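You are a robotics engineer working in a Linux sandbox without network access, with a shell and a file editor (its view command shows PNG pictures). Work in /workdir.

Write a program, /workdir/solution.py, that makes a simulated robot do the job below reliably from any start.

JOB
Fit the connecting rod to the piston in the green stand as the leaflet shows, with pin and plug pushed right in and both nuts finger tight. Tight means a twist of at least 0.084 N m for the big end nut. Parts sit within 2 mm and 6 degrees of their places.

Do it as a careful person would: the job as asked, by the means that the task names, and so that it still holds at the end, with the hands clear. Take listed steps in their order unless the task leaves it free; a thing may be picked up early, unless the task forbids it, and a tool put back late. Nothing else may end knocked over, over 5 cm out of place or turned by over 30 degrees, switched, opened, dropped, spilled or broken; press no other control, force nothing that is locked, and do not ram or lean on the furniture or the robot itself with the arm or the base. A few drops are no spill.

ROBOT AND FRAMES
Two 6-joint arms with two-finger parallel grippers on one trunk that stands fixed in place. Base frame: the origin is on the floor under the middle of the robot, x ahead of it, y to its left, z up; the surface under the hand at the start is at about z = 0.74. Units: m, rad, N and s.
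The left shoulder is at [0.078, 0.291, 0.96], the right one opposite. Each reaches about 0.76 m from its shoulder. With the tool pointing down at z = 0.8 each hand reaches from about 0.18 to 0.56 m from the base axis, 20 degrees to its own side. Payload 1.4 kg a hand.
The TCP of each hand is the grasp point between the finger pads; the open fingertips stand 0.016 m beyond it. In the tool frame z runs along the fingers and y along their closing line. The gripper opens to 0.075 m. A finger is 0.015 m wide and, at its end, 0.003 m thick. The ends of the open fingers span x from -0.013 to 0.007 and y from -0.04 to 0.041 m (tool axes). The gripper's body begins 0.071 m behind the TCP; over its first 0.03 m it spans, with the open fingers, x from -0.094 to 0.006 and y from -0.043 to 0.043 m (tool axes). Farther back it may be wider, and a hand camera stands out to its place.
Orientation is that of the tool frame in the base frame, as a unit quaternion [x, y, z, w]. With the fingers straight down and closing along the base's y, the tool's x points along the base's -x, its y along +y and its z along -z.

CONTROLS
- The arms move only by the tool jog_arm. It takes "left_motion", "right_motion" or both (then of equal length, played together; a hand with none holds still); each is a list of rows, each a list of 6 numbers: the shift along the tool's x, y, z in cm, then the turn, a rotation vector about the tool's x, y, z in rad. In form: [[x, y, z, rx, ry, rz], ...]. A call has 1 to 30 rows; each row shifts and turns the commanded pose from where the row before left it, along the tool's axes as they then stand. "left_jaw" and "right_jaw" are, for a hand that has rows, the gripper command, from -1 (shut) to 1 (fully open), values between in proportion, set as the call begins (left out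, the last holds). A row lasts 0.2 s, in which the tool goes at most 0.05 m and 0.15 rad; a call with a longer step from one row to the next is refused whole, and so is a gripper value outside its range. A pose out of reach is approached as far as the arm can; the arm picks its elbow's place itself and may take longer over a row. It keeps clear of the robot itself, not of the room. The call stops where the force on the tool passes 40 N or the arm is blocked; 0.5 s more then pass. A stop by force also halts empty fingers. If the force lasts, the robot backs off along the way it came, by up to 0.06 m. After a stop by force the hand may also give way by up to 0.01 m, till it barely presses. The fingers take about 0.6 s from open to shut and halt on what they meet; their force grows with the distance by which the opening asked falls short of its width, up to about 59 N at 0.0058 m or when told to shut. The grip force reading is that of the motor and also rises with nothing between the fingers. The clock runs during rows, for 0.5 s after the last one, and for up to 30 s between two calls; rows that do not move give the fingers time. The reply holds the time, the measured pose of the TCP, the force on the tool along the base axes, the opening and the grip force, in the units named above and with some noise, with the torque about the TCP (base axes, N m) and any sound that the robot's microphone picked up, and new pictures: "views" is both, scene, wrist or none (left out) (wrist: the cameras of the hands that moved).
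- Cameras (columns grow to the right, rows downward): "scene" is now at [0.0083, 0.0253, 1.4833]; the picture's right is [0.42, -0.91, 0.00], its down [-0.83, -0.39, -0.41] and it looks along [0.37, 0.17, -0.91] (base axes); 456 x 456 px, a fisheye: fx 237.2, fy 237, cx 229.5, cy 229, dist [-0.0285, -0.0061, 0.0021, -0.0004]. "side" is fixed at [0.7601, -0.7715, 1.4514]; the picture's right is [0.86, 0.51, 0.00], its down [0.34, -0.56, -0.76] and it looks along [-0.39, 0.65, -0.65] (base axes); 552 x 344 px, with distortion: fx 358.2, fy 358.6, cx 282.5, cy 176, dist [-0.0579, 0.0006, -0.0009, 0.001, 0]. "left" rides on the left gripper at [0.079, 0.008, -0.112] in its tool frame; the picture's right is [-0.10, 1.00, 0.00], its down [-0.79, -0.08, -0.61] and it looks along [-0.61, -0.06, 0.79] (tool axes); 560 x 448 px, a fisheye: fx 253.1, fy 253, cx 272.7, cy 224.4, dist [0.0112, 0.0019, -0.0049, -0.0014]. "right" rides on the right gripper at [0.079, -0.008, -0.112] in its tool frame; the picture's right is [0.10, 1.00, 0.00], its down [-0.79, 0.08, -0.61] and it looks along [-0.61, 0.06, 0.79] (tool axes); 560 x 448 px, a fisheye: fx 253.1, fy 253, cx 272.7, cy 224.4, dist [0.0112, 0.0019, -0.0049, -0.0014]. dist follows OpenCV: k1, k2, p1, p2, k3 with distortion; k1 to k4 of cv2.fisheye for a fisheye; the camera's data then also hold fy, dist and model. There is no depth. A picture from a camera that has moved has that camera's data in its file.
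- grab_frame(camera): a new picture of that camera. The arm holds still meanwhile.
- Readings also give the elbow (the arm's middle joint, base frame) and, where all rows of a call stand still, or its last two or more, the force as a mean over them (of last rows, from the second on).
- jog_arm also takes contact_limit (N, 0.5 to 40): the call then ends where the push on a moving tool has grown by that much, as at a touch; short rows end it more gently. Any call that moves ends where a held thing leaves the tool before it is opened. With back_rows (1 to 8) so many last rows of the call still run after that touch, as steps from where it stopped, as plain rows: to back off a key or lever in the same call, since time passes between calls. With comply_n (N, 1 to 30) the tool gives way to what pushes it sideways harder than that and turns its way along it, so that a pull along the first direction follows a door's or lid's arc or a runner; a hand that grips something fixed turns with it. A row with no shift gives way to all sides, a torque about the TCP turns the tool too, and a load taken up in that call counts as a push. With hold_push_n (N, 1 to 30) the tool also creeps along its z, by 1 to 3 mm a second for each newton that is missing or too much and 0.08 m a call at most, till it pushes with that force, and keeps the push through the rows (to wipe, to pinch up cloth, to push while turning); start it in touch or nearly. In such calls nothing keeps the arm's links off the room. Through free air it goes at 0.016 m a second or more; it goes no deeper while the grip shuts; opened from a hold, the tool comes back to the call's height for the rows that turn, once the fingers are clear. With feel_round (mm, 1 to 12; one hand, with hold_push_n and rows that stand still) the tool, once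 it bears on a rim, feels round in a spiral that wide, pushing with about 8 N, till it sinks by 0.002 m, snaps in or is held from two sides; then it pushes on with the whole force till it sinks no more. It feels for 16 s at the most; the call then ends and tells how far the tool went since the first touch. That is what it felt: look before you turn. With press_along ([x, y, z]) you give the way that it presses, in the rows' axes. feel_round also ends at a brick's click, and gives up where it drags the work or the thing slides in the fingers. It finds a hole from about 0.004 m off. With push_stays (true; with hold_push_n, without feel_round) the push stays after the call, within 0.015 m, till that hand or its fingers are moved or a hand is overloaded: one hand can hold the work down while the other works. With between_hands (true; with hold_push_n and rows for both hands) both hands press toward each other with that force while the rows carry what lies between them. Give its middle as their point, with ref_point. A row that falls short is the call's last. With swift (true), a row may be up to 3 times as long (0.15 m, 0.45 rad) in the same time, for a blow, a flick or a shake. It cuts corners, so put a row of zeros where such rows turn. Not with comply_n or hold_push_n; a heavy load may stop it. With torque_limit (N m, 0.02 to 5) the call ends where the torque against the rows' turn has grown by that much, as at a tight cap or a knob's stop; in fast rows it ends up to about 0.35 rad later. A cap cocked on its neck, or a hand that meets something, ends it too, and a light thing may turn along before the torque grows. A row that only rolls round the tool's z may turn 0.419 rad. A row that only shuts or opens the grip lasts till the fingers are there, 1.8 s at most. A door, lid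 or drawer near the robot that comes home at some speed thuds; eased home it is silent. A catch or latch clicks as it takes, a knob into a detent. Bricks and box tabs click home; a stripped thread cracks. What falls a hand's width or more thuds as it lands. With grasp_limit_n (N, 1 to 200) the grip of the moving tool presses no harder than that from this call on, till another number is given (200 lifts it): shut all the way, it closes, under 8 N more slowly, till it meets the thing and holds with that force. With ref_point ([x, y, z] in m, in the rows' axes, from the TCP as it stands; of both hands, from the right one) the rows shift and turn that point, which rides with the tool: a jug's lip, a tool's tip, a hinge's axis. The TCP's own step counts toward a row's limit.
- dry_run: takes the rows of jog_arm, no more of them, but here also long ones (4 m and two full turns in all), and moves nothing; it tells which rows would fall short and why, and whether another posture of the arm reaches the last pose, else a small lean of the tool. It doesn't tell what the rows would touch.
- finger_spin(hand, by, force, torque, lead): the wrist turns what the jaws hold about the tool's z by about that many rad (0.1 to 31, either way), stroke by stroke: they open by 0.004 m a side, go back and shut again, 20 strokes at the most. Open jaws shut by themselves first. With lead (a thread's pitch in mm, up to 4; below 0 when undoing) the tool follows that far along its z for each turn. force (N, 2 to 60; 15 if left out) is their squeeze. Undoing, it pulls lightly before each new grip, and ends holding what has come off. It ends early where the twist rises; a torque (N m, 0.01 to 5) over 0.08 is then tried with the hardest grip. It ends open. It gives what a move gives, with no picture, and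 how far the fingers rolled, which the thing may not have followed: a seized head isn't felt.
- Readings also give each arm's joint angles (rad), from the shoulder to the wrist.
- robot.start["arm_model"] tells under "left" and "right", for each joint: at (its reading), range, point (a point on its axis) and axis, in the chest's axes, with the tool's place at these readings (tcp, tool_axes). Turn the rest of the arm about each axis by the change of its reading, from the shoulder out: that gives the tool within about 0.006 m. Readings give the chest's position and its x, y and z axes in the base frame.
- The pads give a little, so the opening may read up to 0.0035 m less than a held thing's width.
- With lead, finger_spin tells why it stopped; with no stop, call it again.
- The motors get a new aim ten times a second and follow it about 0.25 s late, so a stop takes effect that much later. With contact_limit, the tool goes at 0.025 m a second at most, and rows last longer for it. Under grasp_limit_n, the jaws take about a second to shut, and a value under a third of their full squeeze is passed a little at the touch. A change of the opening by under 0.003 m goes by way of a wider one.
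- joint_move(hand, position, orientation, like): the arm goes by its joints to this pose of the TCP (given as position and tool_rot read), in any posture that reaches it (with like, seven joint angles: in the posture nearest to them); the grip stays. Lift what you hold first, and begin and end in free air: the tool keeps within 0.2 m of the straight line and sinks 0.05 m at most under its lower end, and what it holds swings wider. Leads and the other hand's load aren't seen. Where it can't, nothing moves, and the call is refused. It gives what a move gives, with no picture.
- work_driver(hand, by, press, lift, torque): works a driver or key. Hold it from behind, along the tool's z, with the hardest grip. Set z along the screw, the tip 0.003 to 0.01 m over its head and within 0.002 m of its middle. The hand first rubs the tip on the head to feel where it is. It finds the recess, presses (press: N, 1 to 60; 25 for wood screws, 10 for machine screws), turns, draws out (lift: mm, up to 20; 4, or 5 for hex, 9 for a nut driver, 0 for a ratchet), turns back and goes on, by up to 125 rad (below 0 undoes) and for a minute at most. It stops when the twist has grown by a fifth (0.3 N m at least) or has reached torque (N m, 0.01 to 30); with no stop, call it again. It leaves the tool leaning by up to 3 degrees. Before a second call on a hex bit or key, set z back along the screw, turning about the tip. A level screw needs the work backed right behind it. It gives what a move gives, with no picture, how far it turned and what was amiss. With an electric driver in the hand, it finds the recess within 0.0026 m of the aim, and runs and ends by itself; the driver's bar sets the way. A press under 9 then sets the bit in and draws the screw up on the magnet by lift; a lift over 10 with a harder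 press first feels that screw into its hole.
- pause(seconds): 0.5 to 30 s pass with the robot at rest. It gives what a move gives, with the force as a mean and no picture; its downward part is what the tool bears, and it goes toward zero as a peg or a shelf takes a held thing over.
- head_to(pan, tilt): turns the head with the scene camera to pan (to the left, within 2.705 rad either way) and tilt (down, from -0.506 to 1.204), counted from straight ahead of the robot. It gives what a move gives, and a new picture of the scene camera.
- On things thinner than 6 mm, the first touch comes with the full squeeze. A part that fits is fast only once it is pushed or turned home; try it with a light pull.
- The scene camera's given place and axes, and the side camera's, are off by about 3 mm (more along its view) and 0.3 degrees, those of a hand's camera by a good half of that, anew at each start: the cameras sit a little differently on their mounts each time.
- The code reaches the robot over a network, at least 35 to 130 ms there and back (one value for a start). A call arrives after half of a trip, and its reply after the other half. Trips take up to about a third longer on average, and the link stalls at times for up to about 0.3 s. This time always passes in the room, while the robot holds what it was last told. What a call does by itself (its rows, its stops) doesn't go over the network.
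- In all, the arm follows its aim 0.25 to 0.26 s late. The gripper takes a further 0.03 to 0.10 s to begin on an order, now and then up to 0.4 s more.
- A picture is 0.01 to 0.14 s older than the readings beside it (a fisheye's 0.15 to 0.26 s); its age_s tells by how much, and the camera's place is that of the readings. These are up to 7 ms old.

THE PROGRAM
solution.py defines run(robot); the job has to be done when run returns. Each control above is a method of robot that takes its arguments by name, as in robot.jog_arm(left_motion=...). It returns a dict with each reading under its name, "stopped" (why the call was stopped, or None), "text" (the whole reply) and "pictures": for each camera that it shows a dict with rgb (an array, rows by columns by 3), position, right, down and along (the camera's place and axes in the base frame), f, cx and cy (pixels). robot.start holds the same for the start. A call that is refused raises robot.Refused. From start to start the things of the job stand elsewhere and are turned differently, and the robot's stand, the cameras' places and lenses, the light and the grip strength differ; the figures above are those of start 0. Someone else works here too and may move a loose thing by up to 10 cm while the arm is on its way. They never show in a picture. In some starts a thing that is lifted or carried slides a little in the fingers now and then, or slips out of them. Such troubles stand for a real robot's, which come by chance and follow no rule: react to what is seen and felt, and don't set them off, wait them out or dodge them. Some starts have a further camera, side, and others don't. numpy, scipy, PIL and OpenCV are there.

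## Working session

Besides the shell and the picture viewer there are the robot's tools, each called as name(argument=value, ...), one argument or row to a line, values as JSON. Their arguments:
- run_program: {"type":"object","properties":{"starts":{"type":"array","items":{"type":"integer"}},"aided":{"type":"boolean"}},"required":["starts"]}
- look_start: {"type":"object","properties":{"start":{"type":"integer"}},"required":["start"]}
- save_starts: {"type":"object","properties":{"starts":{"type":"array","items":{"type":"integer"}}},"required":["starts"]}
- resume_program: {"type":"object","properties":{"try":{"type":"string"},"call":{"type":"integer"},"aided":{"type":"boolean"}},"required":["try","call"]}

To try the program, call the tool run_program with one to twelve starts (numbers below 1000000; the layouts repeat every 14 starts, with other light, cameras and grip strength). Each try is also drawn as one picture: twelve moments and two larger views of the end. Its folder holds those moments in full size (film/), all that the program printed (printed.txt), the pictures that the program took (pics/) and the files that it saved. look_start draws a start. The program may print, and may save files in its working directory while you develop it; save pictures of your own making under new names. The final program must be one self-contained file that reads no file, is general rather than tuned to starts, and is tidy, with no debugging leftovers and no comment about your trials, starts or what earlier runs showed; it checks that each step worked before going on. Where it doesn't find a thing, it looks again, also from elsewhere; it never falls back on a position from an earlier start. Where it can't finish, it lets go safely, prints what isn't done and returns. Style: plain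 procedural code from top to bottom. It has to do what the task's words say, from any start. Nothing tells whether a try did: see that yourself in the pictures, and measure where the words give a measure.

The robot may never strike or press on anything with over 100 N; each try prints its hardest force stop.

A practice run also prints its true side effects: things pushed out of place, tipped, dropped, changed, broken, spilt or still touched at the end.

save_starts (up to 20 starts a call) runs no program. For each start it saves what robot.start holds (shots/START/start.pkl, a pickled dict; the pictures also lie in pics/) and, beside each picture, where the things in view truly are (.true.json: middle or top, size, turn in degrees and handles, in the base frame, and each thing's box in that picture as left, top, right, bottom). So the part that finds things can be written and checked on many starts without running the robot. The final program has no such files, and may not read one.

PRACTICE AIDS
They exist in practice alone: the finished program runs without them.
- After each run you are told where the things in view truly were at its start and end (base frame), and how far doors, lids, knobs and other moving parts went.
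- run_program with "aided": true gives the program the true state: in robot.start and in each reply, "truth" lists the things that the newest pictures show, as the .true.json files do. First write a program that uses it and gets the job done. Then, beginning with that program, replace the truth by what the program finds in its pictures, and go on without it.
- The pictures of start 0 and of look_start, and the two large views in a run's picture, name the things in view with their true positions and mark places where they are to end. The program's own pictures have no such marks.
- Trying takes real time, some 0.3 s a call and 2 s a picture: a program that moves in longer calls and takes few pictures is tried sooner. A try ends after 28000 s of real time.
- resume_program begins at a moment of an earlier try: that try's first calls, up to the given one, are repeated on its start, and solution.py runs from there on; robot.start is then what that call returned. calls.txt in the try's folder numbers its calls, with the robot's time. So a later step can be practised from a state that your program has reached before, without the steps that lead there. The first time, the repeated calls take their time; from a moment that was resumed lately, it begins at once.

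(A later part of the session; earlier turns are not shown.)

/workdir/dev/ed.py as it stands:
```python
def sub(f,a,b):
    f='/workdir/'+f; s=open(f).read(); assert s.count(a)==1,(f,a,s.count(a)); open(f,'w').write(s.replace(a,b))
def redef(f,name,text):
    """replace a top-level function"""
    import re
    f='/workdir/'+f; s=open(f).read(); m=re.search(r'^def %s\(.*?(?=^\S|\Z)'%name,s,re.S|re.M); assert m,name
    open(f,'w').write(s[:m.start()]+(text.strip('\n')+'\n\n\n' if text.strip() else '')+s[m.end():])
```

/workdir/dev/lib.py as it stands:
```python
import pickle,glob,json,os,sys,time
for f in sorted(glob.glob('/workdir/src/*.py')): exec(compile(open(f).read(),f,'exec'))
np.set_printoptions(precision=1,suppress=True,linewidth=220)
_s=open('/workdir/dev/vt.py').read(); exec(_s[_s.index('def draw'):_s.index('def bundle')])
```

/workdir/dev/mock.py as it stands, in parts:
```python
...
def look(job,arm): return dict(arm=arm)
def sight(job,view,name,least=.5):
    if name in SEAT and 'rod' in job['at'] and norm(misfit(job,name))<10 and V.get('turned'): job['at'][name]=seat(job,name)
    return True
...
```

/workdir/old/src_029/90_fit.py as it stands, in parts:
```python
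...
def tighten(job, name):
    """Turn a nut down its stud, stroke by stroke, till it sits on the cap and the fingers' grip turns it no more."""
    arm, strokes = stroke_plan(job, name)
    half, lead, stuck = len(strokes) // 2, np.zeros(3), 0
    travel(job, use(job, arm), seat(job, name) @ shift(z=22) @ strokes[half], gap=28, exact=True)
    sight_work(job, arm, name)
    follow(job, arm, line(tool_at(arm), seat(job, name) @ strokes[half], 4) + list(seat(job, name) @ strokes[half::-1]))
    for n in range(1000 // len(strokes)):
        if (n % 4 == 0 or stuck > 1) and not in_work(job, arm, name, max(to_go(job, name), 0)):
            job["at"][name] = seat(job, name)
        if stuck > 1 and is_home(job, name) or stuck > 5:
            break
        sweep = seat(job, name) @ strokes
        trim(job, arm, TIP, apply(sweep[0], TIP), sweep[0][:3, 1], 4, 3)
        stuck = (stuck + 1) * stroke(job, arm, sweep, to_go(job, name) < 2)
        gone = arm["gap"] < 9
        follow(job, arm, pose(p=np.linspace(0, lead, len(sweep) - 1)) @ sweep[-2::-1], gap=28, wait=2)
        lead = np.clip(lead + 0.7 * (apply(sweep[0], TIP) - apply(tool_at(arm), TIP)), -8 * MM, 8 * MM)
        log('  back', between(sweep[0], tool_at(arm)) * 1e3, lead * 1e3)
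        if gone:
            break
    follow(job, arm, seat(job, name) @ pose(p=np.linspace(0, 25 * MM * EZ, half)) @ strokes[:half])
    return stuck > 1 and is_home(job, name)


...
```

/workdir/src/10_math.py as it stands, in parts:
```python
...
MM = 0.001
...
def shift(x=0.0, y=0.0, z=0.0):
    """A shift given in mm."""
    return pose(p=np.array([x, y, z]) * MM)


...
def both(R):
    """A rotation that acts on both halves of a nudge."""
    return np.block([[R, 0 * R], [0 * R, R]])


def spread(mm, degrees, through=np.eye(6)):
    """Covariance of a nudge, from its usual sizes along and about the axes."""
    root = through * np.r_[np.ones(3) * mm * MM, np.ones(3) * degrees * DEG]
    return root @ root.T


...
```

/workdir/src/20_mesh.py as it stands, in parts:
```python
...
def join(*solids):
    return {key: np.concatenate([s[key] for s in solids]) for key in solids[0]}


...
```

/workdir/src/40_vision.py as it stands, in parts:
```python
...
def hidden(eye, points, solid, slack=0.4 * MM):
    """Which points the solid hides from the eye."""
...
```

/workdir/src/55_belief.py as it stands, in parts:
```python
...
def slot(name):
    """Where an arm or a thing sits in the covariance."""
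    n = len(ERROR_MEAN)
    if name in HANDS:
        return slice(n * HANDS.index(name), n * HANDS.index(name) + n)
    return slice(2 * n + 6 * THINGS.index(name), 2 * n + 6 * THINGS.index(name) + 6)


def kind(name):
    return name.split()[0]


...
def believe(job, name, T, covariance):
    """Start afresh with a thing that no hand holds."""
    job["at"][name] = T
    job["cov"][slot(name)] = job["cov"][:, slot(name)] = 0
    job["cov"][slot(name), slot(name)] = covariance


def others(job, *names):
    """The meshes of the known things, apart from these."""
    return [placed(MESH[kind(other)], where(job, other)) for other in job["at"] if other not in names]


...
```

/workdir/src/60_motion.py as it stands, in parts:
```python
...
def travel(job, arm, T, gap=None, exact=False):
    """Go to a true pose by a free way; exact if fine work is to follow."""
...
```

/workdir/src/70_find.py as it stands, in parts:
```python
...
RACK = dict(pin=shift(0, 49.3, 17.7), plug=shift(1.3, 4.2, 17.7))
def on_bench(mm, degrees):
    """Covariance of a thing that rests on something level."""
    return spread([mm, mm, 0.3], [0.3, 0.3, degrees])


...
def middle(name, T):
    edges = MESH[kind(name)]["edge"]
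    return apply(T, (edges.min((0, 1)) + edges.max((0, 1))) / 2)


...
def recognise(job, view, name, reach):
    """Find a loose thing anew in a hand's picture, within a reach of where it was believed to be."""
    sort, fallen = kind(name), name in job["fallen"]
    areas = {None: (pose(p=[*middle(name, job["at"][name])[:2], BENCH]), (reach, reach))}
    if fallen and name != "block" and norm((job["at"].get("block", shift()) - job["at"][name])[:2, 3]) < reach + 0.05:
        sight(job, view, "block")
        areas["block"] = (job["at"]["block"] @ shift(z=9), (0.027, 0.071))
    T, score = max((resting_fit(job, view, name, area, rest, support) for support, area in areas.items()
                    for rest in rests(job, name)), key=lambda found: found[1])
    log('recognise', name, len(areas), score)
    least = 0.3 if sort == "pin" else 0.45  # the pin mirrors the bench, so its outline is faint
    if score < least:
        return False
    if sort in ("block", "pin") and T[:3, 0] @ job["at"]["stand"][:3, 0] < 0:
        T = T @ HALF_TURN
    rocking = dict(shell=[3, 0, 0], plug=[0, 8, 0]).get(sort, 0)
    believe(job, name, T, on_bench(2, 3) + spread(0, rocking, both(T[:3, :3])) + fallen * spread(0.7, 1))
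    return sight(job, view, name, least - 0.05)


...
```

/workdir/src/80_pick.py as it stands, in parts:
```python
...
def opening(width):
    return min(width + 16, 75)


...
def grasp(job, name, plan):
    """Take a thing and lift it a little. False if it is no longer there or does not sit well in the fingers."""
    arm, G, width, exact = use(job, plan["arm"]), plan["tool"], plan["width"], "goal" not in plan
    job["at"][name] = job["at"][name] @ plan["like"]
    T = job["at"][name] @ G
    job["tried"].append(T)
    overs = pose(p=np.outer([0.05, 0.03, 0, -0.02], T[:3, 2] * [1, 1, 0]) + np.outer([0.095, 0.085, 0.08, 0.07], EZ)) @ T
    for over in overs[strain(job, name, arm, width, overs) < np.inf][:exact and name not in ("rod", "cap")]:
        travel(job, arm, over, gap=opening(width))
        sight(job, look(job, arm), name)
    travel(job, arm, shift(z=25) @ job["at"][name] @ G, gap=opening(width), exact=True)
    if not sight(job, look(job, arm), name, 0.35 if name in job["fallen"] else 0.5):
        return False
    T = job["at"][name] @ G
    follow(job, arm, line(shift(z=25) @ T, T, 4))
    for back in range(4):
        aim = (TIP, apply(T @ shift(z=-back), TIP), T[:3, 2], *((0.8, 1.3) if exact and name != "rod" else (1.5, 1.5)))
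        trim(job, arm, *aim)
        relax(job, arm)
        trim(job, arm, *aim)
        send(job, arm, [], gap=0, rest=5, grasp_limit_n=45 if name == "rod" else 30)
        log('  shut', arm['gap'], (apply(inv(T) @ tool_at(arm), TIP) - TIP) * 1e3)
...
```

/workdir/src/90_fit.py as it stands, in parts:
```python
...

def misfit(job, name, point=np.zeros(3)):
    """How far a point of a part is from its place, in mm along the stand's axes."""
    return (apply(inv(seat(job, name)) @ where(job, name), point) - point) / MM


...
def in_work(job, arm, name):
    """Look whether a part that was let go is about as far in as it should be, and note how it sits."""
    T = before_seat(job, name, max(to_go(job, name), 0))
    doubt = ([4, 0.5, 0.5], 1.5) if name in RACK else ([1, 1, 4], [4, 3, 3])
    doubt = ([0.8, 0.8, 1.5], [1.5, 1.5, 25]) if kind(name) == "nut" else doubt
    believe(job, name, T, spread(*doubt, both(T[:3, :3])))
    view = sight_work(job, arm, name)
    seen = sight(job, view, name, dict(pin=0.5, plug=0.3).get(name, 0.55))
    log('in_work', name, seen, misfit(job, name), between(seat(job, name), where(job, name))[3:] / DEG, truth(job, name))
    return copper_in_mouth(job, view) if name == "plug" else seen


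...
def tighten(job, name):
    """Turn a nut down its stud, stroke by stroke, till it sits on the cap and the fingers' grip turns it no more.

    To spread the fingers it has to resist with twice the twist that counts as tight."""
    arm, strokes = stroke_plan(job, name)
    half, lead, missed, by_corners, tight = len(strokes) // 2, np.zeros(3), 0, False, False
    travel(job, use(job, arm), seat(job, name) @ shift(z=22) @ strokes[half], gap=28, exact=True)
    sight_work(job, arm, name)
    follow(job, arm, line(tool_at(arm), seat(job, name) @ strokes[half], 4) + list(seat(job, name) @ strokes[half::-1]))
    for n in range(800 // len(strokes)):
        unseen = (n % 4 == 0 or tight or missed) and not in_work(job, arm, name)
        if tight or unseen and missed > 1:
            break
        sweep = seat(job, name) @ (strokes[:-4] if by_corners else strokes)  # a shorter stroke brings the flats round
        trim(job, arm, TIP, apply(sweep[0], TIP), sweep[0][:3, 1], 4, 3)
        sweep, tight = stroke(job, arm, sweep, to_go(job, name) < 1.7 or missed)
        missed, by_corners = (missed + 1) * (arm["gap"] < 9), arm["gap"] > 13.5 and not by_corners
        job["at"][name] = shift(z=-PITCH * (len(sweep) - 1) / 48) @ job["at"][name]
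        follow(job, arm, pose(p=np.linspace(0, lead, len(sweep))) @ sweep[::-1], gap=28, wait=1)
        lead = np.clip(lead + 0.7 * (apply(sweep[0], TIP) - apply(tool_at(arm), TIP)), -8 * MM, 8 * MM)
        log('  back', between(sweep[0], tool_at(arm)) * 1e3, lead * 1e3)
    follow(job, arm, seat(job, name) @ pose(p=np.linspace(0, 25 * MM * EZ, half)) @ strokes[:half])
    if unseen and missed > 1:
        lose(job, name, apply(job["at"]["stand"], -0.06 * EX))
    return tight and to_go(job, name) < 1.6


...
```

View /workdir/v/a.png

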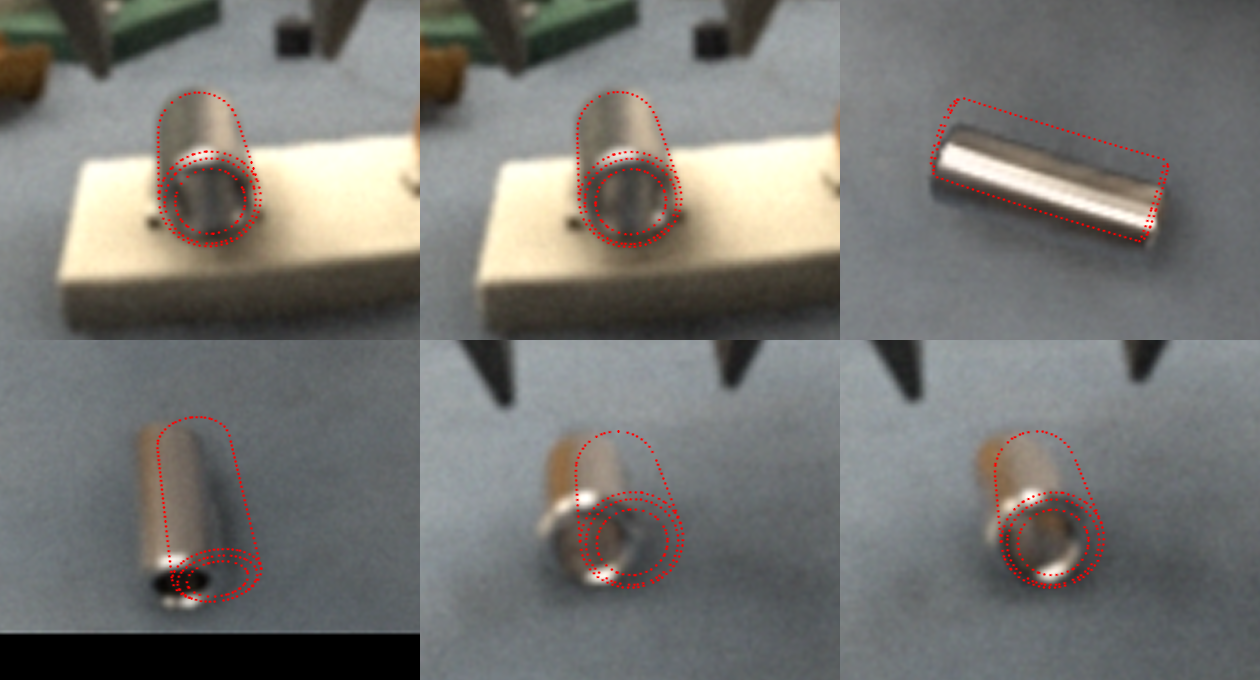

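```bash
cd /workdir; sed -n '/SLIPPED nut 2/,$p' runs/041_start139/log.txt | cut -c1-150 | grep -v "trim True\|^  \|^$" | head -50; echo ------; sed -n '/CHECKPOINT shelldone/,/CHECKPOINT capdone/p' runs/041_start136/log.txt | cut -c1-190 | grep -v "trim True\|^  \|^$\|fit \['stand" | head -70
```

```text
[631 1264s 1823s] SLIPPED nut 2
[634 1268s 1826s] strokes left 60 50 0.47100714411173045
[634 1268s 1826s] strokes left 60 56 0.696624801448704
[634 1268s 1826s] strokes left 60 62 0.8714664038086088
[634 1268s 1826s] strokes left 60 68 0.8931479199074872
[634 1268s 1826s] strokes right 120 62 0.22649578950916766
[634 1268s 1826s] strokes right 120 68 0.4267755977820751
[634 1268s 1826s] strokes right 60 50 0.746367317303497
[634 1268s 1826s] strokes right 60 56 0.9224804481178723
[634 1268s 1826s] strokes right 60 62 0.9373028445663122
[634 1268s 1826s] strokes right 60 68 0.8881983993791812
[637 1272s 1831s]   fit ['stand'] 0.79 [-0.6  0.2 -0.4 -1.1  0.6  1.9]
[639 1277s 1838s]   fit ['stand'] 0.85 [ 0.1 -1.1 -0.2 -1.7  1.1 -2.3]
[639 1277s 1838s]   fit ['nut'] 0.40 [ -2.4  -0.1   0.   15.6 -11.6 239.6]
[639 1277s 1838s]   fit ['nut'] 0.48 [ -4.9   0.1  -5.    2.3   2.5 -89.9]
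[639 1277s 1838s] in_work nut 2 False [0.  0.  8.2] [0. 0. 0.] [([0.57, 0.026, 0.921], -141.0, 0), ([0.661, -0.035, 0.747], -103.0, 90)]
[640 1284s 1849s]   stroke [6.8] [-0.7  1.3  1.5 -6.8 -2.4  5.9]
[642 1290s 1858s]   back [ 0.3 -0.1  0.2 -7.5 -1.5 -4.5] [-0.2  0.1 -0.1]
[643 1290s 1860s]   fit ['stand'] 0.87 [-0.6 -0.2 -0.1 -1.   1.3 -0.1]
[643 1290s 1860s]   fit ['nut'] 0.26 [ 0.   0.1 -0.4 -5.1  9.4 14.6]
[643 1290s 1860s]   fit ['nut'] 0.45 [  -3.3   -0.1   -4.8    5.2   -2.6 -323. ]
[643 1290s 1860s] in_work nut 2 False [0.  0.  7.8] [ 0. -0.  0.] [([0.57, 0.026, 0.921], -141.0, 0), ([0.661, -0.035, 0.747], -103.0, 90)]
[644 1294s 1867s]   stroke [6.8] [-0.1  0.8  1.9 -2.6 -5.9  3.1]
[646 1296s 1871s]   back [ 0.7  0.   1.6 -3.7 -5.8 -0.4] [-0.7  0.1 -1.2]
[647 1296s 1873s]   fit ['stand'] 0.85 [ 0.5 -0.1 -0.2 -0.5 -1.  -0.4]
[647 1296s 1873s]   fit ['nut'] 0.30 [ 0.4  0.2  1.   4.8  2.4 66.8]
[647 1296s 1873s]   fit ['nut'] 0.40 [  -5.2   -0.7    2.9   17.7  -11.6 -580.6]
[647 1296s 1873s] in_work nut 2 False [0.  0.  7.8] [ 0. -0.  0.] [([0.57, 0.026, 0.921], -141.0, 0), ([0.661, -0.035, 0.747], -103.0, 90)]
[651 1313s 1888s]   fit ['block'] 0.84 [-1.8  1.   1.  -0.4  3.9 -2. ]
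[651 1313s 1889s]   fit ['nut'] 0.30 [  -4.6   -7.9    3.5   -0.    -0.  -201.4]
[651 1313s 1889s]   fit ['nut'] 0.27 [ 3.   0.8 -0.5  0.   0.  13.2]
[651 1313s 1889s]   fit ['nut'] 0.30 [ -6.1  -4.7   2.    0.   -0.  -52.3]
[651 1313s 1889s] recognise nut 2 2 0.116702035
[654 1322s 1899s] survey block 2 2 [ 419.2 -139.   740.1]
[654 1322s 1899s] survey nut 2 0 0 [514.1   1.6 740. ]
[656 1328s 1906s]   fit ['block'] 0.98 [-0.5  0.2  1.4  0.1  1.1 -0.1]
[656 1328s 1908s]   fit ['nut'] 0.33 [ -11.4   -4.5   -0.4    0.     0.  -179.3]
[656 1328s 1908s]   fit ['nut'] 0.28 [   3.1   -0.3    0.2   -0.     0.  -112.6]
[656 1328s 1909s]   fit ['nut'] 0.36 [  2.9   4.7   0.9  -0.    0.  171.7]
[656 1328s 1909s] recognise nut 2 2 0.6764728
[656 1328s 1909s]   fit ['nut'] 0.66 [  0.3  -0.4   0.1   0.9   0.4 -12.8]
[658 1336s 1918s] recognise nut 2 1 0.93248796
[658 1336s 1918s]   fit ['nut'] 0.91 [-0.3 -0.8  0.4 -6.1 -5.7 -1.8]
[658 1336s 1920s] plan nut 2 right 3.5 [-0.9 -0.5  0.1  0.3] []
[661 1346s 1928s]   fit ['nut'] 0.00 [0. 0. 0. 0. 0. 0.]
[661 1346s 1928s]   fit ['nut'] 0.00 [0. 0. 0. 0. 0. 0.]
[663 1351s 1936s] recognise nut 2 1 0.9152806
[663 1351s 1936s]   fit ['nut'] 0.87 [ 0.2 -0.7  0.3 -3.5  1.4 34.5]
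[665 1355s 1941s] recognise nut 2 1 0.9525658
[665 1355s 1941s]   fit ['nut'] 0.90 [-0.2 -1.   0.6 -2.9 -6.3 -9.4]
------
[319 552s 740s] CHECKPOINT shelldone
[323 567s 754s] recognise cap 1 1.0354781
[323 567s 754s]   fit ['cap'] 0.93 [ 0.1  0.1  0.9  1.1 -0.4  0.1]
[323 567s 756s] plan cap left 2.8 [-0.9  0.4  0.2  0.4] []
[327 579s 768s]   fit ['cap'] 0.64 [-0.8  0.3  0.6  0.6  0.7 -2.5]
[335 591s 779s]   shut 18.7 [ 0.2  0.1 -0.8]
[336 594s 782s] grasp cap left 18.7 [-0.2  0.   0.8 -0.  -0.   0. ]
[344 610s 801s] recognise cap 1 1.0161834
[344 610s 802s]   fit ['cap'] 0.92 [ 0.  -0.  -0.5 -0.5  1.  -0.1]
[344 610s 802s] plan cap right 1.0 None 1.037286408117772
[349 627s 816s]   fit ['cap'] 0.73 [ 0.4 -3.7  0.4  0.  -0.7 -2. ]
[356 637s 824s]   shut 66.0 [1.5 0.3 0.3]
[357 640s 829s] grasp cap right 66.0 [-1.5  0.  -0.3  0.   0.   0. ]
[358 640s 832s]   fit ['cap'] 0.83 [ -0.8  -1.6   1.1 -16.7   9.    6.4]
[358 640s 832s] CHECKPOINT cap
[361 647s 844s]   fit ['cap'] 0.81 [-0.1  0.   0.1  1.9 -3.7  1. ]
[363 649s 852s]   fit ['cap'] 0.80 [-0.  -0.   0.   0.2  0.  -1. ]
[363 649s 852s] near [-0.9 -1.3 41.6] [-0.5  0.5 -0.2] lag [ -1.2 -21.  -15.2 -19.5   2.2   1.5]
[366 653s 858s] enter 0 0 [-1.2  0.4 30. ]
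[367 655s 862s]   work 1 0 [-1.6  0.1 14.2]
[368 657s 866s]   work 1 0 [-1.4  0.4  0.5]
[369 658s 869s]   work 1 0 [-1.5  0.7 -0.8]
[373 664s 877s]   fit ['cap'] 0.74 [ -2.5  -0.2  -0.7  -7.4 100.8 -20.8]
[373 664s 877s] in_work cap True [-0.6 -0.1 -1.3] [-0.4  5.8 -1.2] [([0.619, -0.05, 0.903], 90.0, 0)]
[373 664s 877s] CHECKPOINT capin
[376 668s 882s]   fit ['cap'] 0.21 [0.2 0.9 0.5 1.1 2.3 2.1]
[376 668s 882s]   fit ['cap'] 0.58 [-1.7  2.9  1.3 -1.4 -9.3  1.5]
[386 681s 892s]   trim False 9 [-0.4 -0.2 -2.3]
[395 691s 903s]   shut 66.0 [ 0.7 -1.2  0.2]
[396 694s 911s] grasp cap right 66.0 [-0.7  0.  -0.2  0.   0.   0. ]
[397 694s 913s]   fit ['cap'] 0.72 [ 0.6  0.1  0.4 -7.7 27.2  7.8]
[397 694s 913s] CHECKPOINT cap
[400 698s 921s]   fit ['cap'] 0.75 [ 0.1  0.   0.1  0.1  0.7 -3.1]
[402 700s 926s]   fit ['cap'] 0.74 [-0.   0.   0.   0.2 -2.3  0.7]
[402 700s 926s] near [ 0.6 -1.  43.6] [-0.3  0.1  0. ] lag [  0.2 -20.8 -10.  -20.1   3.7   3.2]
[404 703s 931s] enter 0 0 [ 0.  -0.3 29.9]
[405 704s 935s]   work 1 0 [ 0.3 -0.2 17.4]
[406 706s 939s]   work 1 0 [ 0.7 -0.1 17.3]
[407 708s 943s]   work 2.5 0 [ 0.9 -0.2 17.7]
[408 712s 951s]   work 4 1 [ 0.3 -0.4 -2.9]
[412 717s 961s]   fit ['cap'] 0.78 [ -2.4  -0.3  -0.8  -0.6 107.3 -12.1]
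[412 717s 961s] in_work cap True [-0.6 -0.2 -1.2] [-0.   6.1 -0.7] [([0.62, -0.05, 0.903], 89.0, 0)]
[412 717s 961s] CHECKPOINT capin
[415 722s 969s]   fit ['cap'] 0.58 [-0.5 -0.4  0.6  0.6 -1.4 -0.2]
[415 722s 969s]   fit ['cap'] 0.59 [-0.5 -0.4  0.6  1.3 -1.8 -0.3]
[427 736s 984s]   trim False 9 [-0.3 -2.8 -3.4]
[428 738s 988s]   shut 66.0 [ 2.5 -1.7  1.8]
[429 742s 995s] grasp cap right 66.0 [-2.5  0.  -1.8  0.   0.   0. ]
[430 742s 997s]   fit ['cap'] 0.73 [ 0.2  0.3  0.5 13.5 17.3  9.2]
[430 742s 997s] CHECKPOINT cap
[433 745s 1005s]   fit ['cap'] 0.75 [ 0.1 -0.   0.1  1.3 -0.8 -5.9]
[435 747s 1011s]   fit ['cap'] 0.71 [-0.   0.  -0.  -1.   1.6 -0.2]
[435 747s 1011s] near [-1.  -0.1 40.5] [-0.7  0.8  0.1] lag [ -0.6 -25.5  -6.6 -26.4   3.1   2.2]
[438 752s 1017s] enter 0 0 [ 0.2 -0.8 27.1]
[439 754s 1021s]   work 1 0 [ 0.8 -0.4 23.2]
[440 755s 1024s]   work 2.5 0 [ 1.3 -0.8 21.9]
[441 759s 1033s]   work 4 1 [0.3 0.3 0.5]
[442 762s 1040s]   work 4 1 [ 1.3 -1.9  0.7]
[443 766s 1049s]   work 6 1.5 [ 1.5 -0.9  0.9]
[444 769s 1057s]   work 7 2 [1.6 0.2 1.3]
[448 774s 1068s]   fit ['cap'] 0.73 [ -1.6  -0.   -0.8  -1.1 102.3 -16.7]
[448 774s 1068s] in_work cap True [-0.4  0.  -1.1] [-0.1  5.9 -1. ] [([0.62, -0.05, 0.903], 89.0, 0)]
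[448 774s 1068s] CHECKPOINT capin
[451 780s 1074s]   fit ['cap'] 0.62 [ 1.  -0.8  1.   0.2 -2.1 -1.7]
[465 796s 1087s]   trim False 9 [-0.6 -1.4 -4.3]
[466 798s 1091s]   shut 66.0 [ 3.3 -1.3  2.6]
[467 801s 1098s] grasp cap right 66.0 [-3.3  0.  -2.6  0.   0.   0. ]
[468 801s 1100s]   fit ['cap'] 0.70 [ 0.2  0.1  0.  -3.7 11.7  9.1]
[468 801s 1100s] CHECKPOINT cap
[471 805s 1110s]   fit ['cap'] 0.75 [0.2 0.1 0.1 8.3 3.1 6.6]
```

```bash
cd /workdir; python3 dev/pv.py 041_start136 373 412 names=cap,stand zoom=cap cols=2 size=600x480 m=40; cp v/a.png v/b.png; python3 dev/pv.py 041_start139 658 661 names=nut_2,stand zoom=all cols=2 size=560x448;  grep -h "in_work cap\|in_work shell\|in_work rod" runs/04[01]_*/log.txt | cut -d' ' -f4- | cut -c1-70 | sort | awk '{printf "%s%s", $0, (NR%2? "  ||  ":"\n")}' | sed -E 's/\[\(\[[^|]*//g; s/in_work //g; s/  +/ /g'
```

```text
cap True [ 0. -0. 0.5] [-0.3 -0.6 0.1] || cap True [ 0. -0.4 0.7] [-0.2 -0.6 0.7] 
cap True [ 0.1 -0.5 0.7] [-0.2 -0.2 0.3] || cap True [-0. 0. 0.5] [-0.1 -0.6 -0.3] 
cap True [-0. 0.2 0.5] [-0. -0.4 -0.6] || cap True [-0. 0.4 0.4] [-0.1 -0.6 -0.4] 
cap True [-0. -0. 0.4] [-0. -0.8 -0.6] || cap True [-0.1 0. 0.4] [ 0.1 -0.4 0.7] 
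cap True [-0.1 0.1 0.4] [ 0.4 -0.5 -0.9] || cap True [-0.1 0.2 0.5] [-0.2 -0.6 -0.3] 
cap True [-0.1 0.3 0.2] [-0.4 -0.8 0.3] || cap True [-0.1 0.3 0.3] [ 0.3 -0.2 -0.2] 
cap True [-0.1 0.4 0.4] [ 0.1 -0.5 0.2] || cap True [-0.1 0.6 0.4] [-0.2 -1. -0.2] 
cap True [-0.1 -0. 0.4] [ 0.1 -0.3 -0.6] || cap True [-0.1 -0. 0.4] [ 0.5 -0.8 -1. ] 
cap True [-0.1 -0. 0.4] [-0.2 -0.5 -0.8] || cap True [-0.1 -0.4 0.5] [-0.3 -0.4 0. ] 
cap True [-0.1 -0.4 0.5] [-0.9 -0.5 -0.4] || cap True [-0.2 0.1 0.3] [ 0.1 -0.2 0.5] 
cap True [-0.2 -0.1 0.2] [-0.4 -0.8 -0.3] || cap True [-0.2 -0.1 0.5] [-0. -0.9 -0.1] 
cap True [-0.2 -0.2 0.5] [-0.7 -0.4 -0.2] || cap True [-0.4 0. -1.1] [-0.1 5.9 -1. ] 
cap True [-0.4 0.1 -1.2] [0.4 6. 0.2] || cap True [-0.5 0. -1.1] [-0.5 4.5 -0.7] 
cap True [-0.6 -0.1 -1.3] [-0.4 5.8 -1.2] || cap True [-0.6 -0.2 -1.2] [-0. 6.1 -0.7] 
rod True [-0.6 0.1 -2. ] [ 0. -1. 0.4] || rod True [-0.6 0.2 -1.6] [0.1 0. 0.2] 
rod True [-0.6 0.4 -1.8] [ 0.1 -0.3 0.2] || rod True [-0.6 -0.5 -2.2] [ 0.1 -0.7 -0.5] 
rod True [-0.7 0.2 -1.9] [0. 0.1 1.4] || rod True [-0.7 0.4 -1.7] [0. 0.2 0.7] 
rod True [-0.7 0.4 -2. ] [ 0.2 -0.2 0.3] || rod True [-0.7 0.4 -2. ] [0.1 0.3 0.4] 
rod True [-0.7 -0.3 -1.8] [ 0. 0.1 -0.1] || rod True [-0.7 -0.4 -2. ] [ 0.1 -0.2 -0.1] 
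rod True [-0.7 -0.4 -2.1] [ 0.1 -0.6 0.2] || rod True [-0.7 -0.4 -2.3] [ 0.1 -0.5 -0.7] 
rod True [-0.8 0.4 -1.9] [ 0.2 -0.1 1.1] || rod True [-0.8 0.5 -2.1] [0.1 0. 0.4] 
rod True [-0.8 -0.1 -1.9] [ 0. 0.1 -0.2] || rod True [-0.8 -0.1 -2.1] [ 0.1 -0.2 -0.5] 
rod True [-0.8 -0.3 -1.8] [ 0. -0.1 0.6] || rod True [-0.8 -0.3 -1.9] [ 0. 0.1 -0.6] 
rod True [-0.8 -0.3 -2.3] [-0.4 -0.5 -0.8] || rod True [-0.9 0.4 -1.8] [0. 0.4 0.5] 
rod True [-0.9 -0.1 -2.4] [ 0. -0.7 -0.7] || rod True [-0.9 -0.4 -2. ] [-0. 0.1 -0. ] 
rod True [-0.9 -0.5 -1.8] [-0. 0.7 -0.2] || rod True [-1. -0.4 -2.2] [ 0. 0.4 -0.6] 
shell True [ 0. -0.1 0.2] [ 3.4 3.7 -0.1] || shell True [ 0. -0.2 0.2] [-0. 0.2 -0.4] 
shell True [ 0. -0.2 0.2] [-0.8 0.4 -0.1] || shell True [ 0.1 -0.2 0.3] [-2.9 -0.1 0.1] 
shell True [ 0.1 -0.2 0.4] [-0.1 0.6 -0.3] || shell True [ 0.1 -0.3 0.3] [-2.3 1. -1. ] 
shell True [ 0.1 -0.3 0.5] [-1.5 1.9 -0.1] || shell True [ 0.2 -0.1 0.2] [-4.3 0.2 0. ] 
shell True [-0. 0.1 0.4] [ 2.6 0.7 -0.2] || shell True [-0. -0.1 0.3] [ 0.9 -0.4 -0.3] 
shell True [-0. -0.2 0.4] [ 2.5 0.5 -0.1] || shell True [-0. -0.2 0.4] [ 3. 0.5 -0. ] 
shell True [-0.1 -0. 0.6] [-0.1 0.8 0.1] || shell True [0. 0.1 0.2] [-0.1 0.1 -0.8] 
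shell True [0.1 0.1 0.3] [-1.9 0.5 -0.7] || shell True [0.2 0. 0.1] [2. 2.6 0.1] 
shell True [0.2 0. 0.2] [ 0.5 0.4 -0.8] || shell True [0.2 0. 0.4] [-1.1 0.6 -0. ] 
shell True [0.2 0.1 0.2] [ 0.9 0.7 -0.6] || shell True [0.2 0.2 0.5] [-3.3 3.1 -0.1] 
shell True [0.2 0.3 0.2] [ 3.8 0.5 -0.3] || shell True [0.3 0.1 0.2] [ 0.9 -0. 0.4] 
shell True [0.3 0.1 0.3] [ 0.8 0.6 -0.2] || shell True [0.5 0.1 0.2] [ 3.4 0.2 -0.1] 
```

View /workdir/v/b.png

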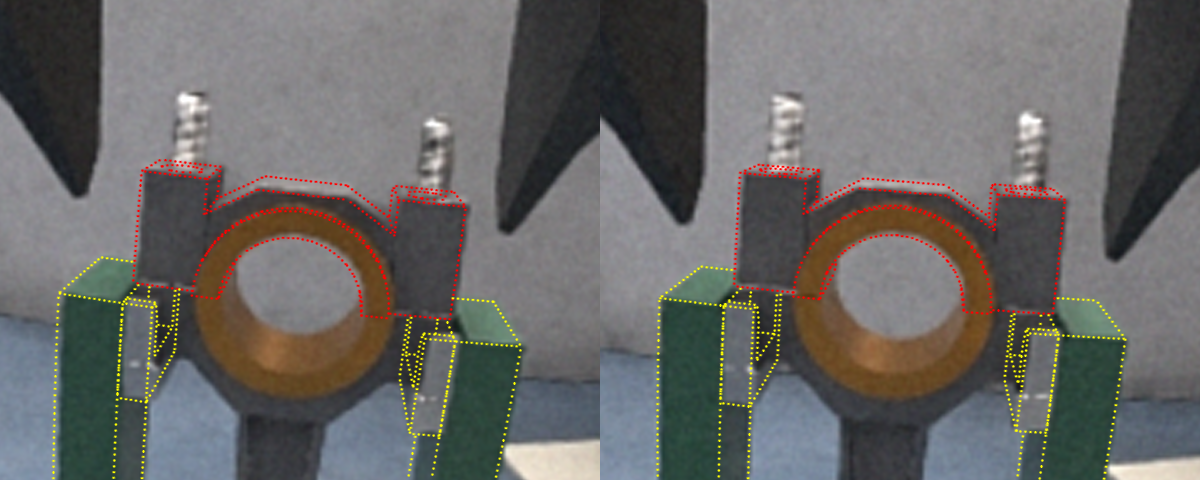

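View /workdir/v/a.png

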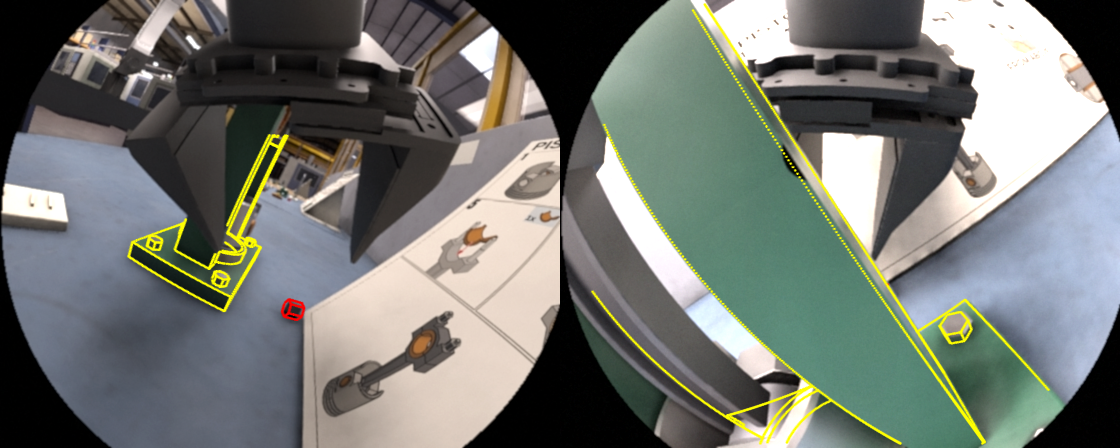

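```bash
cd /workdir; sed -n '/CHECKPOINT plugdone/,/CHECKPOINT shelldone/p' runs/041_start139/log.txt | cut -c1-150 | grep -v "trim True\|^  \|^$\|fit \['stand" | head -75
```

```text
[247 470s 586s] CHECKPOINT plugdone
[250 482s 597s] recognise shell 1 0.8849325
[250 482s 597s]   fit ['shell'] 0.79 [-0.  -0.   0.  -0.5  2.3 -1.4]
[250 482s 597s] plan shell right 1.0 None 0.9649204706336256
[253 488s 603s]   fit ['shell'] 0.87 [ 0.3 -3.7  0.4 -0.8 -3.4 -3.8]
[263 500s 614s]   trim False 9 [-0.1  0.   0.6]
[273 511s 623s]   shut 38.699999999999996 [-3.6 -0.1 -2.9]
[274 514s 626s] grasp shell right 38.699999999999996 [3.6 0.  2.9 0.  0.  0. ]
[275 514s 628s]   fit ['shell'] 0.91 [ -0.7  -1.4   3.3   6.8 -19.8   9.7]
[275 514s 628s] CHECKPOINT shell
[278 521s 639s]   fit ['rod'] 0.74 [-0.4  0.3  0.1  1.3 -1.6  0.7]
[278 521s 639s]   fit ['shell'] 0.88 [-1.   0.   0.3 -5.4  4.5 -3.5]
[280 525s 646s]   fit ['rod'] 0.68 [-0.8  0.   0.6 -0.5 -1.   0.7]
[280 525s 646s]   fit ['shell'] 0.87 [-0.  -0.   0.  -0.3 -0.2  0.4]
[280 525s 646s] near [ 2.2  0.2 37. ] [-0.1 -1.6 -0.6] lag [ -2.3  11.6  16.3 -15.8 -22.6  -0.9]
[289 535s 660s]   trim False 9 [ 2.1  0.9 22.2]
[290 538s 666s] enter 0 0 [ 2.6  0.7 37. ]
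[291 540s 669s]   work 0.3 0 [ 2.   0.5 28.1]
[292 543s 674s]   work 1 0.7 [ 0.9  2.  28.2]
[294 546s 681s]   fit ['rod'] 0.70 [-0.9  0.3  0.6  0.3  0.1  0.7]
[294 546s 681s]   fit ['shell'] 0.89 [ 0.   0.  -0.  -1.6  2.8  1.5]
[303 555s 697s]   trim False 9 [ 1.  -0.1 22.3]
[304 559s 702s] enter 2 0 [ 3.5 -0.3 36.8]
[305 560s 705s]   work 0.3 0 [ 1.1 -0.5 28.3]
[306 564s 710s]   work 1 0.7 [ 1.1 -0.6 28.6]
[308 566s 716s]   fit ['rod'] 0.72 [-0.8  0.1  0.7 -0.  -0.1  0.5]
[308 566s 716s]   fit ['shell'] 0.87 [-0.1 -0.   0.  -2.4  2.6 -1.3]
[317 576s 731s]   trim False 9 [ 4.7  0.3 22.2]
[318 579s 736s] enter -2 0 [ 3.1  0.1 36.4]
[319 581s 739s]   work 0.3 0 [ 3.9  0.1 27.7]
[320 584s 744s]   work 1 0.7 [ 3.8 -0.2 27.7]
[322 587s 750s]   fit ['rod'] 0.71 [-0.8  0.1  0.7  0.4 -0.   0.7]
[322 587s 750s]   fit ['shell'] 0.88 [ 0.   0.  -0.  -0.9  5.1  1. ]
[331 596s 764s]   trim False 9 [ 2.6 -1.6 22. ]
[332 600s 769s] enter 0 2 [ 3.1  0.5 36.7]
[333 602s 771s]   work 0.3 0 [ 2.6 -1.3 28. ]
[334 605s 776s]   work 1 0.7 [ 2.2 -1.7 28.1]
[336 608s 783s]   fit ['rod'] 0.69 [-0.7 -0.2  0.4 -0.8  0.1  0.3]
[336 608s 783s]   fit ['shell'] 0.86 [-0.2  0.   0.  -2.   2.5  0.1]
[345 617s 798s]   trim False 9 [ 1.9  3.1 22.3]
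[346 621s 803s] enter 0 -2 [ 2.5  0.9 36.8]
[347 623s 805s]   work 0.3 0 [ 1.7  2.1 27.5]
[348 626s 812s]   work 1 0.7 [ 1.8  2.2 27.5]
[350 628s 817s]   fit ['rod'] 0.72 [-0.5  0.1  0.6  0.1 -0.1  0.6]
[350 628s 817s]   fit ['shell'] 0.87 [ 0.  -0.  -0.   3.5  2.3 -0.9]
[359 638s 831s]   trim False 9 [-0.2 -0.9 21.5]
[360 641s 836s] enter 3.5 0 [ 3.2 -0.  36.1]
[361 643s 839s]   work 0.3 0 [-0.5 -0.6 27.6]
[362 646s 845s]   work 1 0.7 [-0.3 -0.5 27.7]
[364 649s 851s]   fit ['rod'] 0.72 [-0.8  0.1  0.7  0.2  0.2  0.7]
[364 649s 851s]   fit ['shell'] 0.87 [-0.1  0.  -0.  -0.4 -0.5  2.1]
[373 658s 864s]   trim False 9 [ 6.8 -0.2 20.6]
[374 662s 871s] enter -3.5 0 [ 3.7 -0.5 34.8]
[375 664s 873s]   work 0.3 0 [ 5.7 -0.7 26.2]
[376 667s 879s]   work 1 0.7 [ 5.8 -0.4 26. ]
[378 669s 886s]   fit ['rod'] 0.68 [-0.8 -0.2  0.9 -0.9  0.   0.6]
[378 669s 886s]   fit ['shell'] 0.87 [ 0.2  0.  -0.1 -1.5  5.9  0.5]
[388 692s 913s] recognise shell 1 0.9389592
[388 692s 913s]   fit ['shell'] 0.85 [-0.2 -0.   0.2 -2.5 -0.9  0.1]
[388 692s 913s] plan shell right 1.1 None 1.0973343781922131
[390 697s 919s]   fit ['shell'] 0.86 [-0.5 -2.   1.1  0.1  0.3 -0.6]
[393 700s 924s]   fit ['shell'] 0.88 [-0.8 -1.9  0.4  0.6  0.5 -0.8]
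[404 714s 937s]   shut 38.699999999999996 [-0.2 -0.8 -0.1]
[405 717s 942s] grasp shell right 38.699999999999996 [0.2 0.  0.1 0.  0.  0. ]
[406 717s 944s]   fit ['shell'] 0.92 [-0.4 -0.6  0.6  4.6 12.6  8.5]
[406 717s 944s] CHECKPOINT shell
[409 724s 954s]   fit ['rod'] 0.76 [-0.4 -0.4 -0.  -0.1  0.7 -0.3]
[409 724s 954s]   fit ['shell'] 0.89 [-0.4  0.   0.   1.5  1.4 -0.5]
[411 728s 961s]   fit ['rod'] 0.70 [-0.5 -0.5 -0.1 -0.8 -0.1 -0. ]
[411 728s 961s]   fit ['shell'] 0.88 [ 0.   0.  -0.   0.3  0.9  3.4]
[411 728s 961s] near [-0.8  1.5 19.1] [0.1 0.5 0.7] lag [ 0.4 -5.9 -2.3 -4.4  7.7  2.7]
[414 732s 965s] enter 0 0 [-0.6 -0.1  8. ]
[418 737s 973s]   fit ['rod'] 0.69 [-0.1 -0.2 -0.1 -0.5  0.4 -0.1]
[418 737s 973s]   fit ['shell'] 0.89 [  0.   -0.2   0.2 -13.6   7.4  -2. ]
[418 737s 973s] in_work shell True [ 0.  -0.2  0.2] [-0.8  0.4 -0.1] [([0.57, 0.0, 0.881], -90.0, 1)]
```

```bash
cd /workdir; python3 - <<'E'
exec(open('dev/ed.py').read())
sub('src/90_fit.py','''    doubt = ([4, 0.5, 0.5], 1.5) if name in RACK else ([1, 1, 4], [4, 3, 3])
    doubt = ([0.8, 0.8, 1.5], [1.5, 1.5, 25]) if kind(name) == "nut" else doubt
    believe(job, name, T, spread(*doubt, both(T[:3, :3])))
''','''    believe(job, name, T, spread(*LEEWAY[kind(name)], both(T[:3, :3])))
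''')
sub('src/90_fit.py','''def misfit(job, name, point''','''# How far each part can shift (mm) and turn (degrees) once it is in the work, along and about its own axes.
LEEWAY = dict(rod=([1, 1, 4], [4, 3, 3]), pin=([4, 0.5, 0.5], 1.5), plug=([4, 0.5, 0.5], 1.5),
              shell=([1, 1, 4], [4, 3, 3]), cap=([0.7, 1, 4], [2, 0.4, 2]), nut=([0.8, 0.8, 1.5], [1.5, 1.5, 25]))


def misfit(job, name, point''')
sub('src/90_fit.py','''        unseen = (n % 4 == 0 or tight or missed) and not in_work(job, arm, name)
        if tight or unseen and missed > 1:
''','''        unseen = (n % 4 == 0 or tight or missed) and not in_work(job, arm, name)
        gone = missed > (1 if unseen else 3)
        if tight or gone:
''')
sub('src/90_fit.py','''    if unseen and missed > 1:
        lose''','''    if gone:
        lose''')
sub('src/80_pick.py','''    job["tried"].append(T)
''','''    job["tried"].append(T)
    least = 0.35 if name == "pin" or name in job["fallen"] else 0.5
''')
sub('src/80_pick.py','''        sight(job, look(job, arm), name)
    travel(job, arm, shift(z=25) @ job["at"][name] @ G, gap=opening(width), exact=True)
    if not sight(job, look(job, arm), name, 0.35 if name in job["fallen"] else 0.5):
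        return False
''','''        sight(job, look(job, arm), name, least)
    travel(job, arm, shift(z=25) @ job["at"][name] @ G, gap=opening(width), exact=True)
    view = look(job, arm)
    out_of_sight = hidden(view["T"][:3, 3], middle(name, job["at"][name]) + 4 * MM * np.eye(3), join(*others(job, name)))
    if not (sight(job, view, name, least) or out_of_sight.any()):
        return False
''')
sub('src/70_find.py','''    return sight(job, view, name, least - 0.05)
''','''    seen = sight(job, view, name, least - 0.05)
    job["cov"][slot(name), slot(name)] += (sort == "pin") * on_bench(2.5, 2)  # a highlight can pass for its edge
    return seen
''')
E
cat dev/regress.py | head -40; cat dev/mock.py | head -60
```

```text
exec(open('/workdir/dev/lib.py').read())
import re
S=[0]
def log(*a):
    if a[0]=='recognise': S[0]=a[-1]
for d in sys.argv[1:]:
    out=[]
    for l in open(f'runs/{d}/log.txt'):
        m=re.match(r'\[(\d+) .*\] recognise (\D+(?: \d)??) \d+ ([\d.]+)$',l.strip()) or re.match(r'\[(\d+) .*\] recognise (nut \d) \d+ ([\d.]+)$',l.strip())
        if not m: continue
        n,name,old=int(m[1]),m[2],float(m[3]); P=pickle.load(open(f'runs/{d}/p{n:04d}.pkl','rb')); job=P['job']; job.setdefault('fallen',[])
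        if name in job['fallen'] and n%3: continue
        hand=[h for h in P['pictures']][0]; v=make_view(P['pictures'][hand],None); v['arm']=job[hand]; aimed(job,v)
        t0=time.time(); r=recognise(job,v,name,.16 if name in job['fallen']+['rod','block'] else .07); T=job['at'][name]
        word = dict(rod='conn', pin='gud').get(name, name.split()[0]); tr=[t for t in P['truth'] or [] if word in t['name']]
        e=min([norm(middle(name,T)-t['centre'])*1e3 for t in tr],default=-1)
        out.append('%d %s%s %.2f>%.2f%s'%(n,name,'*'*(name in job['fallen']),old,S[0],(' e%.0f'%e if e>25 else '') if r else ' NO'))
    print(d,' | '.join(out))
# kinematic mock: no pictures, perfect arm
exec(open('/workdir/dev/lib.py').read())
import copy,traceback
V=dict(n=0,rows=0,verbose=False,notes=[])
def log(*a):
    if V['verbose']: print(*a)
    if a[0] in('plan',): V['notes'].append(' '.join(str(x) for x in a[1:3])+('*' if a[0]=='plan' and a[3] is not None else ''))
checkpoint=truth=lag=lambda *a:None
def command_for(arm,q,way,torque=0.): return q
def anchor(job,arm,T): pass
SAG=SAG*0
def send(job,arm,commands,gap=None,wait=0,rest=0,**o):
    arm['q']=np.array(commands)[-1].copy() if len(commands) else arm['q']; V['n']+=1; V['rows']+=len(commands)+wait+rest+2.5
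    if gap is not None: arm['gap']=gap or V.get('width',12)
    return True
def look(job,arm): return dict(arm=arm)
def sight(job,view,name,least=.5):
    if name in SEAT and 'rod' in job['at'] and norm(misfit(job,name))<10 and V.get('turned'): job['at'][name]=seat(job,name)
    return True
def sight_held(*a): return True
def locate(job,name):
    if racked(job,name): return
    T=job['at'][name]; k=kind(name); rest=RESTS[k][tips_needed(name,T)][0]; c=middle(name,T)
    ax=0 if k in('plug','pin') or k=='nut' else 2 if k=='rod' or tips_needed(name,T)==1 else 1
    N=turn(EZ*(bearing(T[:3,ax])-bearing(rest[:3,ax])))@rest; job['at'][name]=pose(p=(c-middle(name,N))*[1,1,0]+EZ*BENCH)@N
def copper_in_mouth(*a): return True
_grasp=grasp
def grasp(job,name,plan): V['width']=plan['width']-1; return _grasp(job,name,plan)
_stroke=stroke
def stroke(*a): r=_stroke(*a); V['turned']=True; return r[0],True
def layouts():
    J=pickle.load(open('/workdir/dev/layouts.pkl','rb'))
    for s in (12,13): J[s]=copy.deepcopy(J[0])
    for s,job in J.items():
        job.update(fallen=[],tried=[],bringer={},robot=type('R',(),dict(Refused=KeyboardInterrupt))); job['furniture'].append((shift(z=960), ((-200, -450, -185), (178, 450, -95)))); job['cov']=np.eye(2*len(ERROR_MEAN)+60)*1e-6
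        for h in HANDS: job[h].update(command=None,friction=np.zeros((2,6)),slack=np.zeros(6),error=ERROR_MEAN+ERROR_SPREAD*np.random.default_rng(int(os.environ.get('SEED',0))).normal(size=36)*('SEED' in os.environ))
        D={}
        for f in glob.glob(f'/workdir/shots/{s}/pics/*.true.json')+glob.glob(f'/workdir/shots/{s+14}/pics/*.true.json'):
            X=json.load(open(f)); X=X if isinstance(X,list) else X.get('things',X)
            for t in X:
                w={'connecting rod':'rod','bearing shell':'shell','rod cap':'cap','big end nut':'nut 1','pin block':'block'}.get(t['name'])
                if w=='nut 1' and w in D and norm(np.subtract(D[w]['centre'],t['centre']))>.01: w='nut 2'
                if w and 'centre' in t: D[w]=t
        for w,t in D.items():
            N=turn(EZ*(t['yaw']+dict(rod=ROD_YAW).get(w,90))*DEG)@RESTS[kind(w)][0][0]
            if w=='block' and N[:3,0]@job['at']['stand'][:3,0]<0: N=N@HALF_TURN
            N=pose(p=(t['centre']-middle(w,N))*[1,1,0]+EZ*BENCH)@N
            if w=='rod' and s<12 and w in job['at'] and V['verbose']: print(s,between(job['at'][w],N)*1e3)
            job['at'][w]=N
        T=job['at']['block']; job['at']['pin']=T@shift(0,49.6,17.7); job['at']['plug']=T@shift(1.3,4.2,17.7)
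    return J
ROD_YAW=90
if sys.argv[0].endswith('mock.py'):
    J=layouts()
    for s in map(int,sys.argv[1:]):
        job=J[s]; t0=time.time(); V.update(n=0,rows=0,notes=[])
        for name in SEAT:
            try: fit_part(job,name)
            except Unfinished as e:
                V['notes'].append('FAIL %s'%e); job['fitted'].append(name); job['at'][name]=seat(job,name)
```

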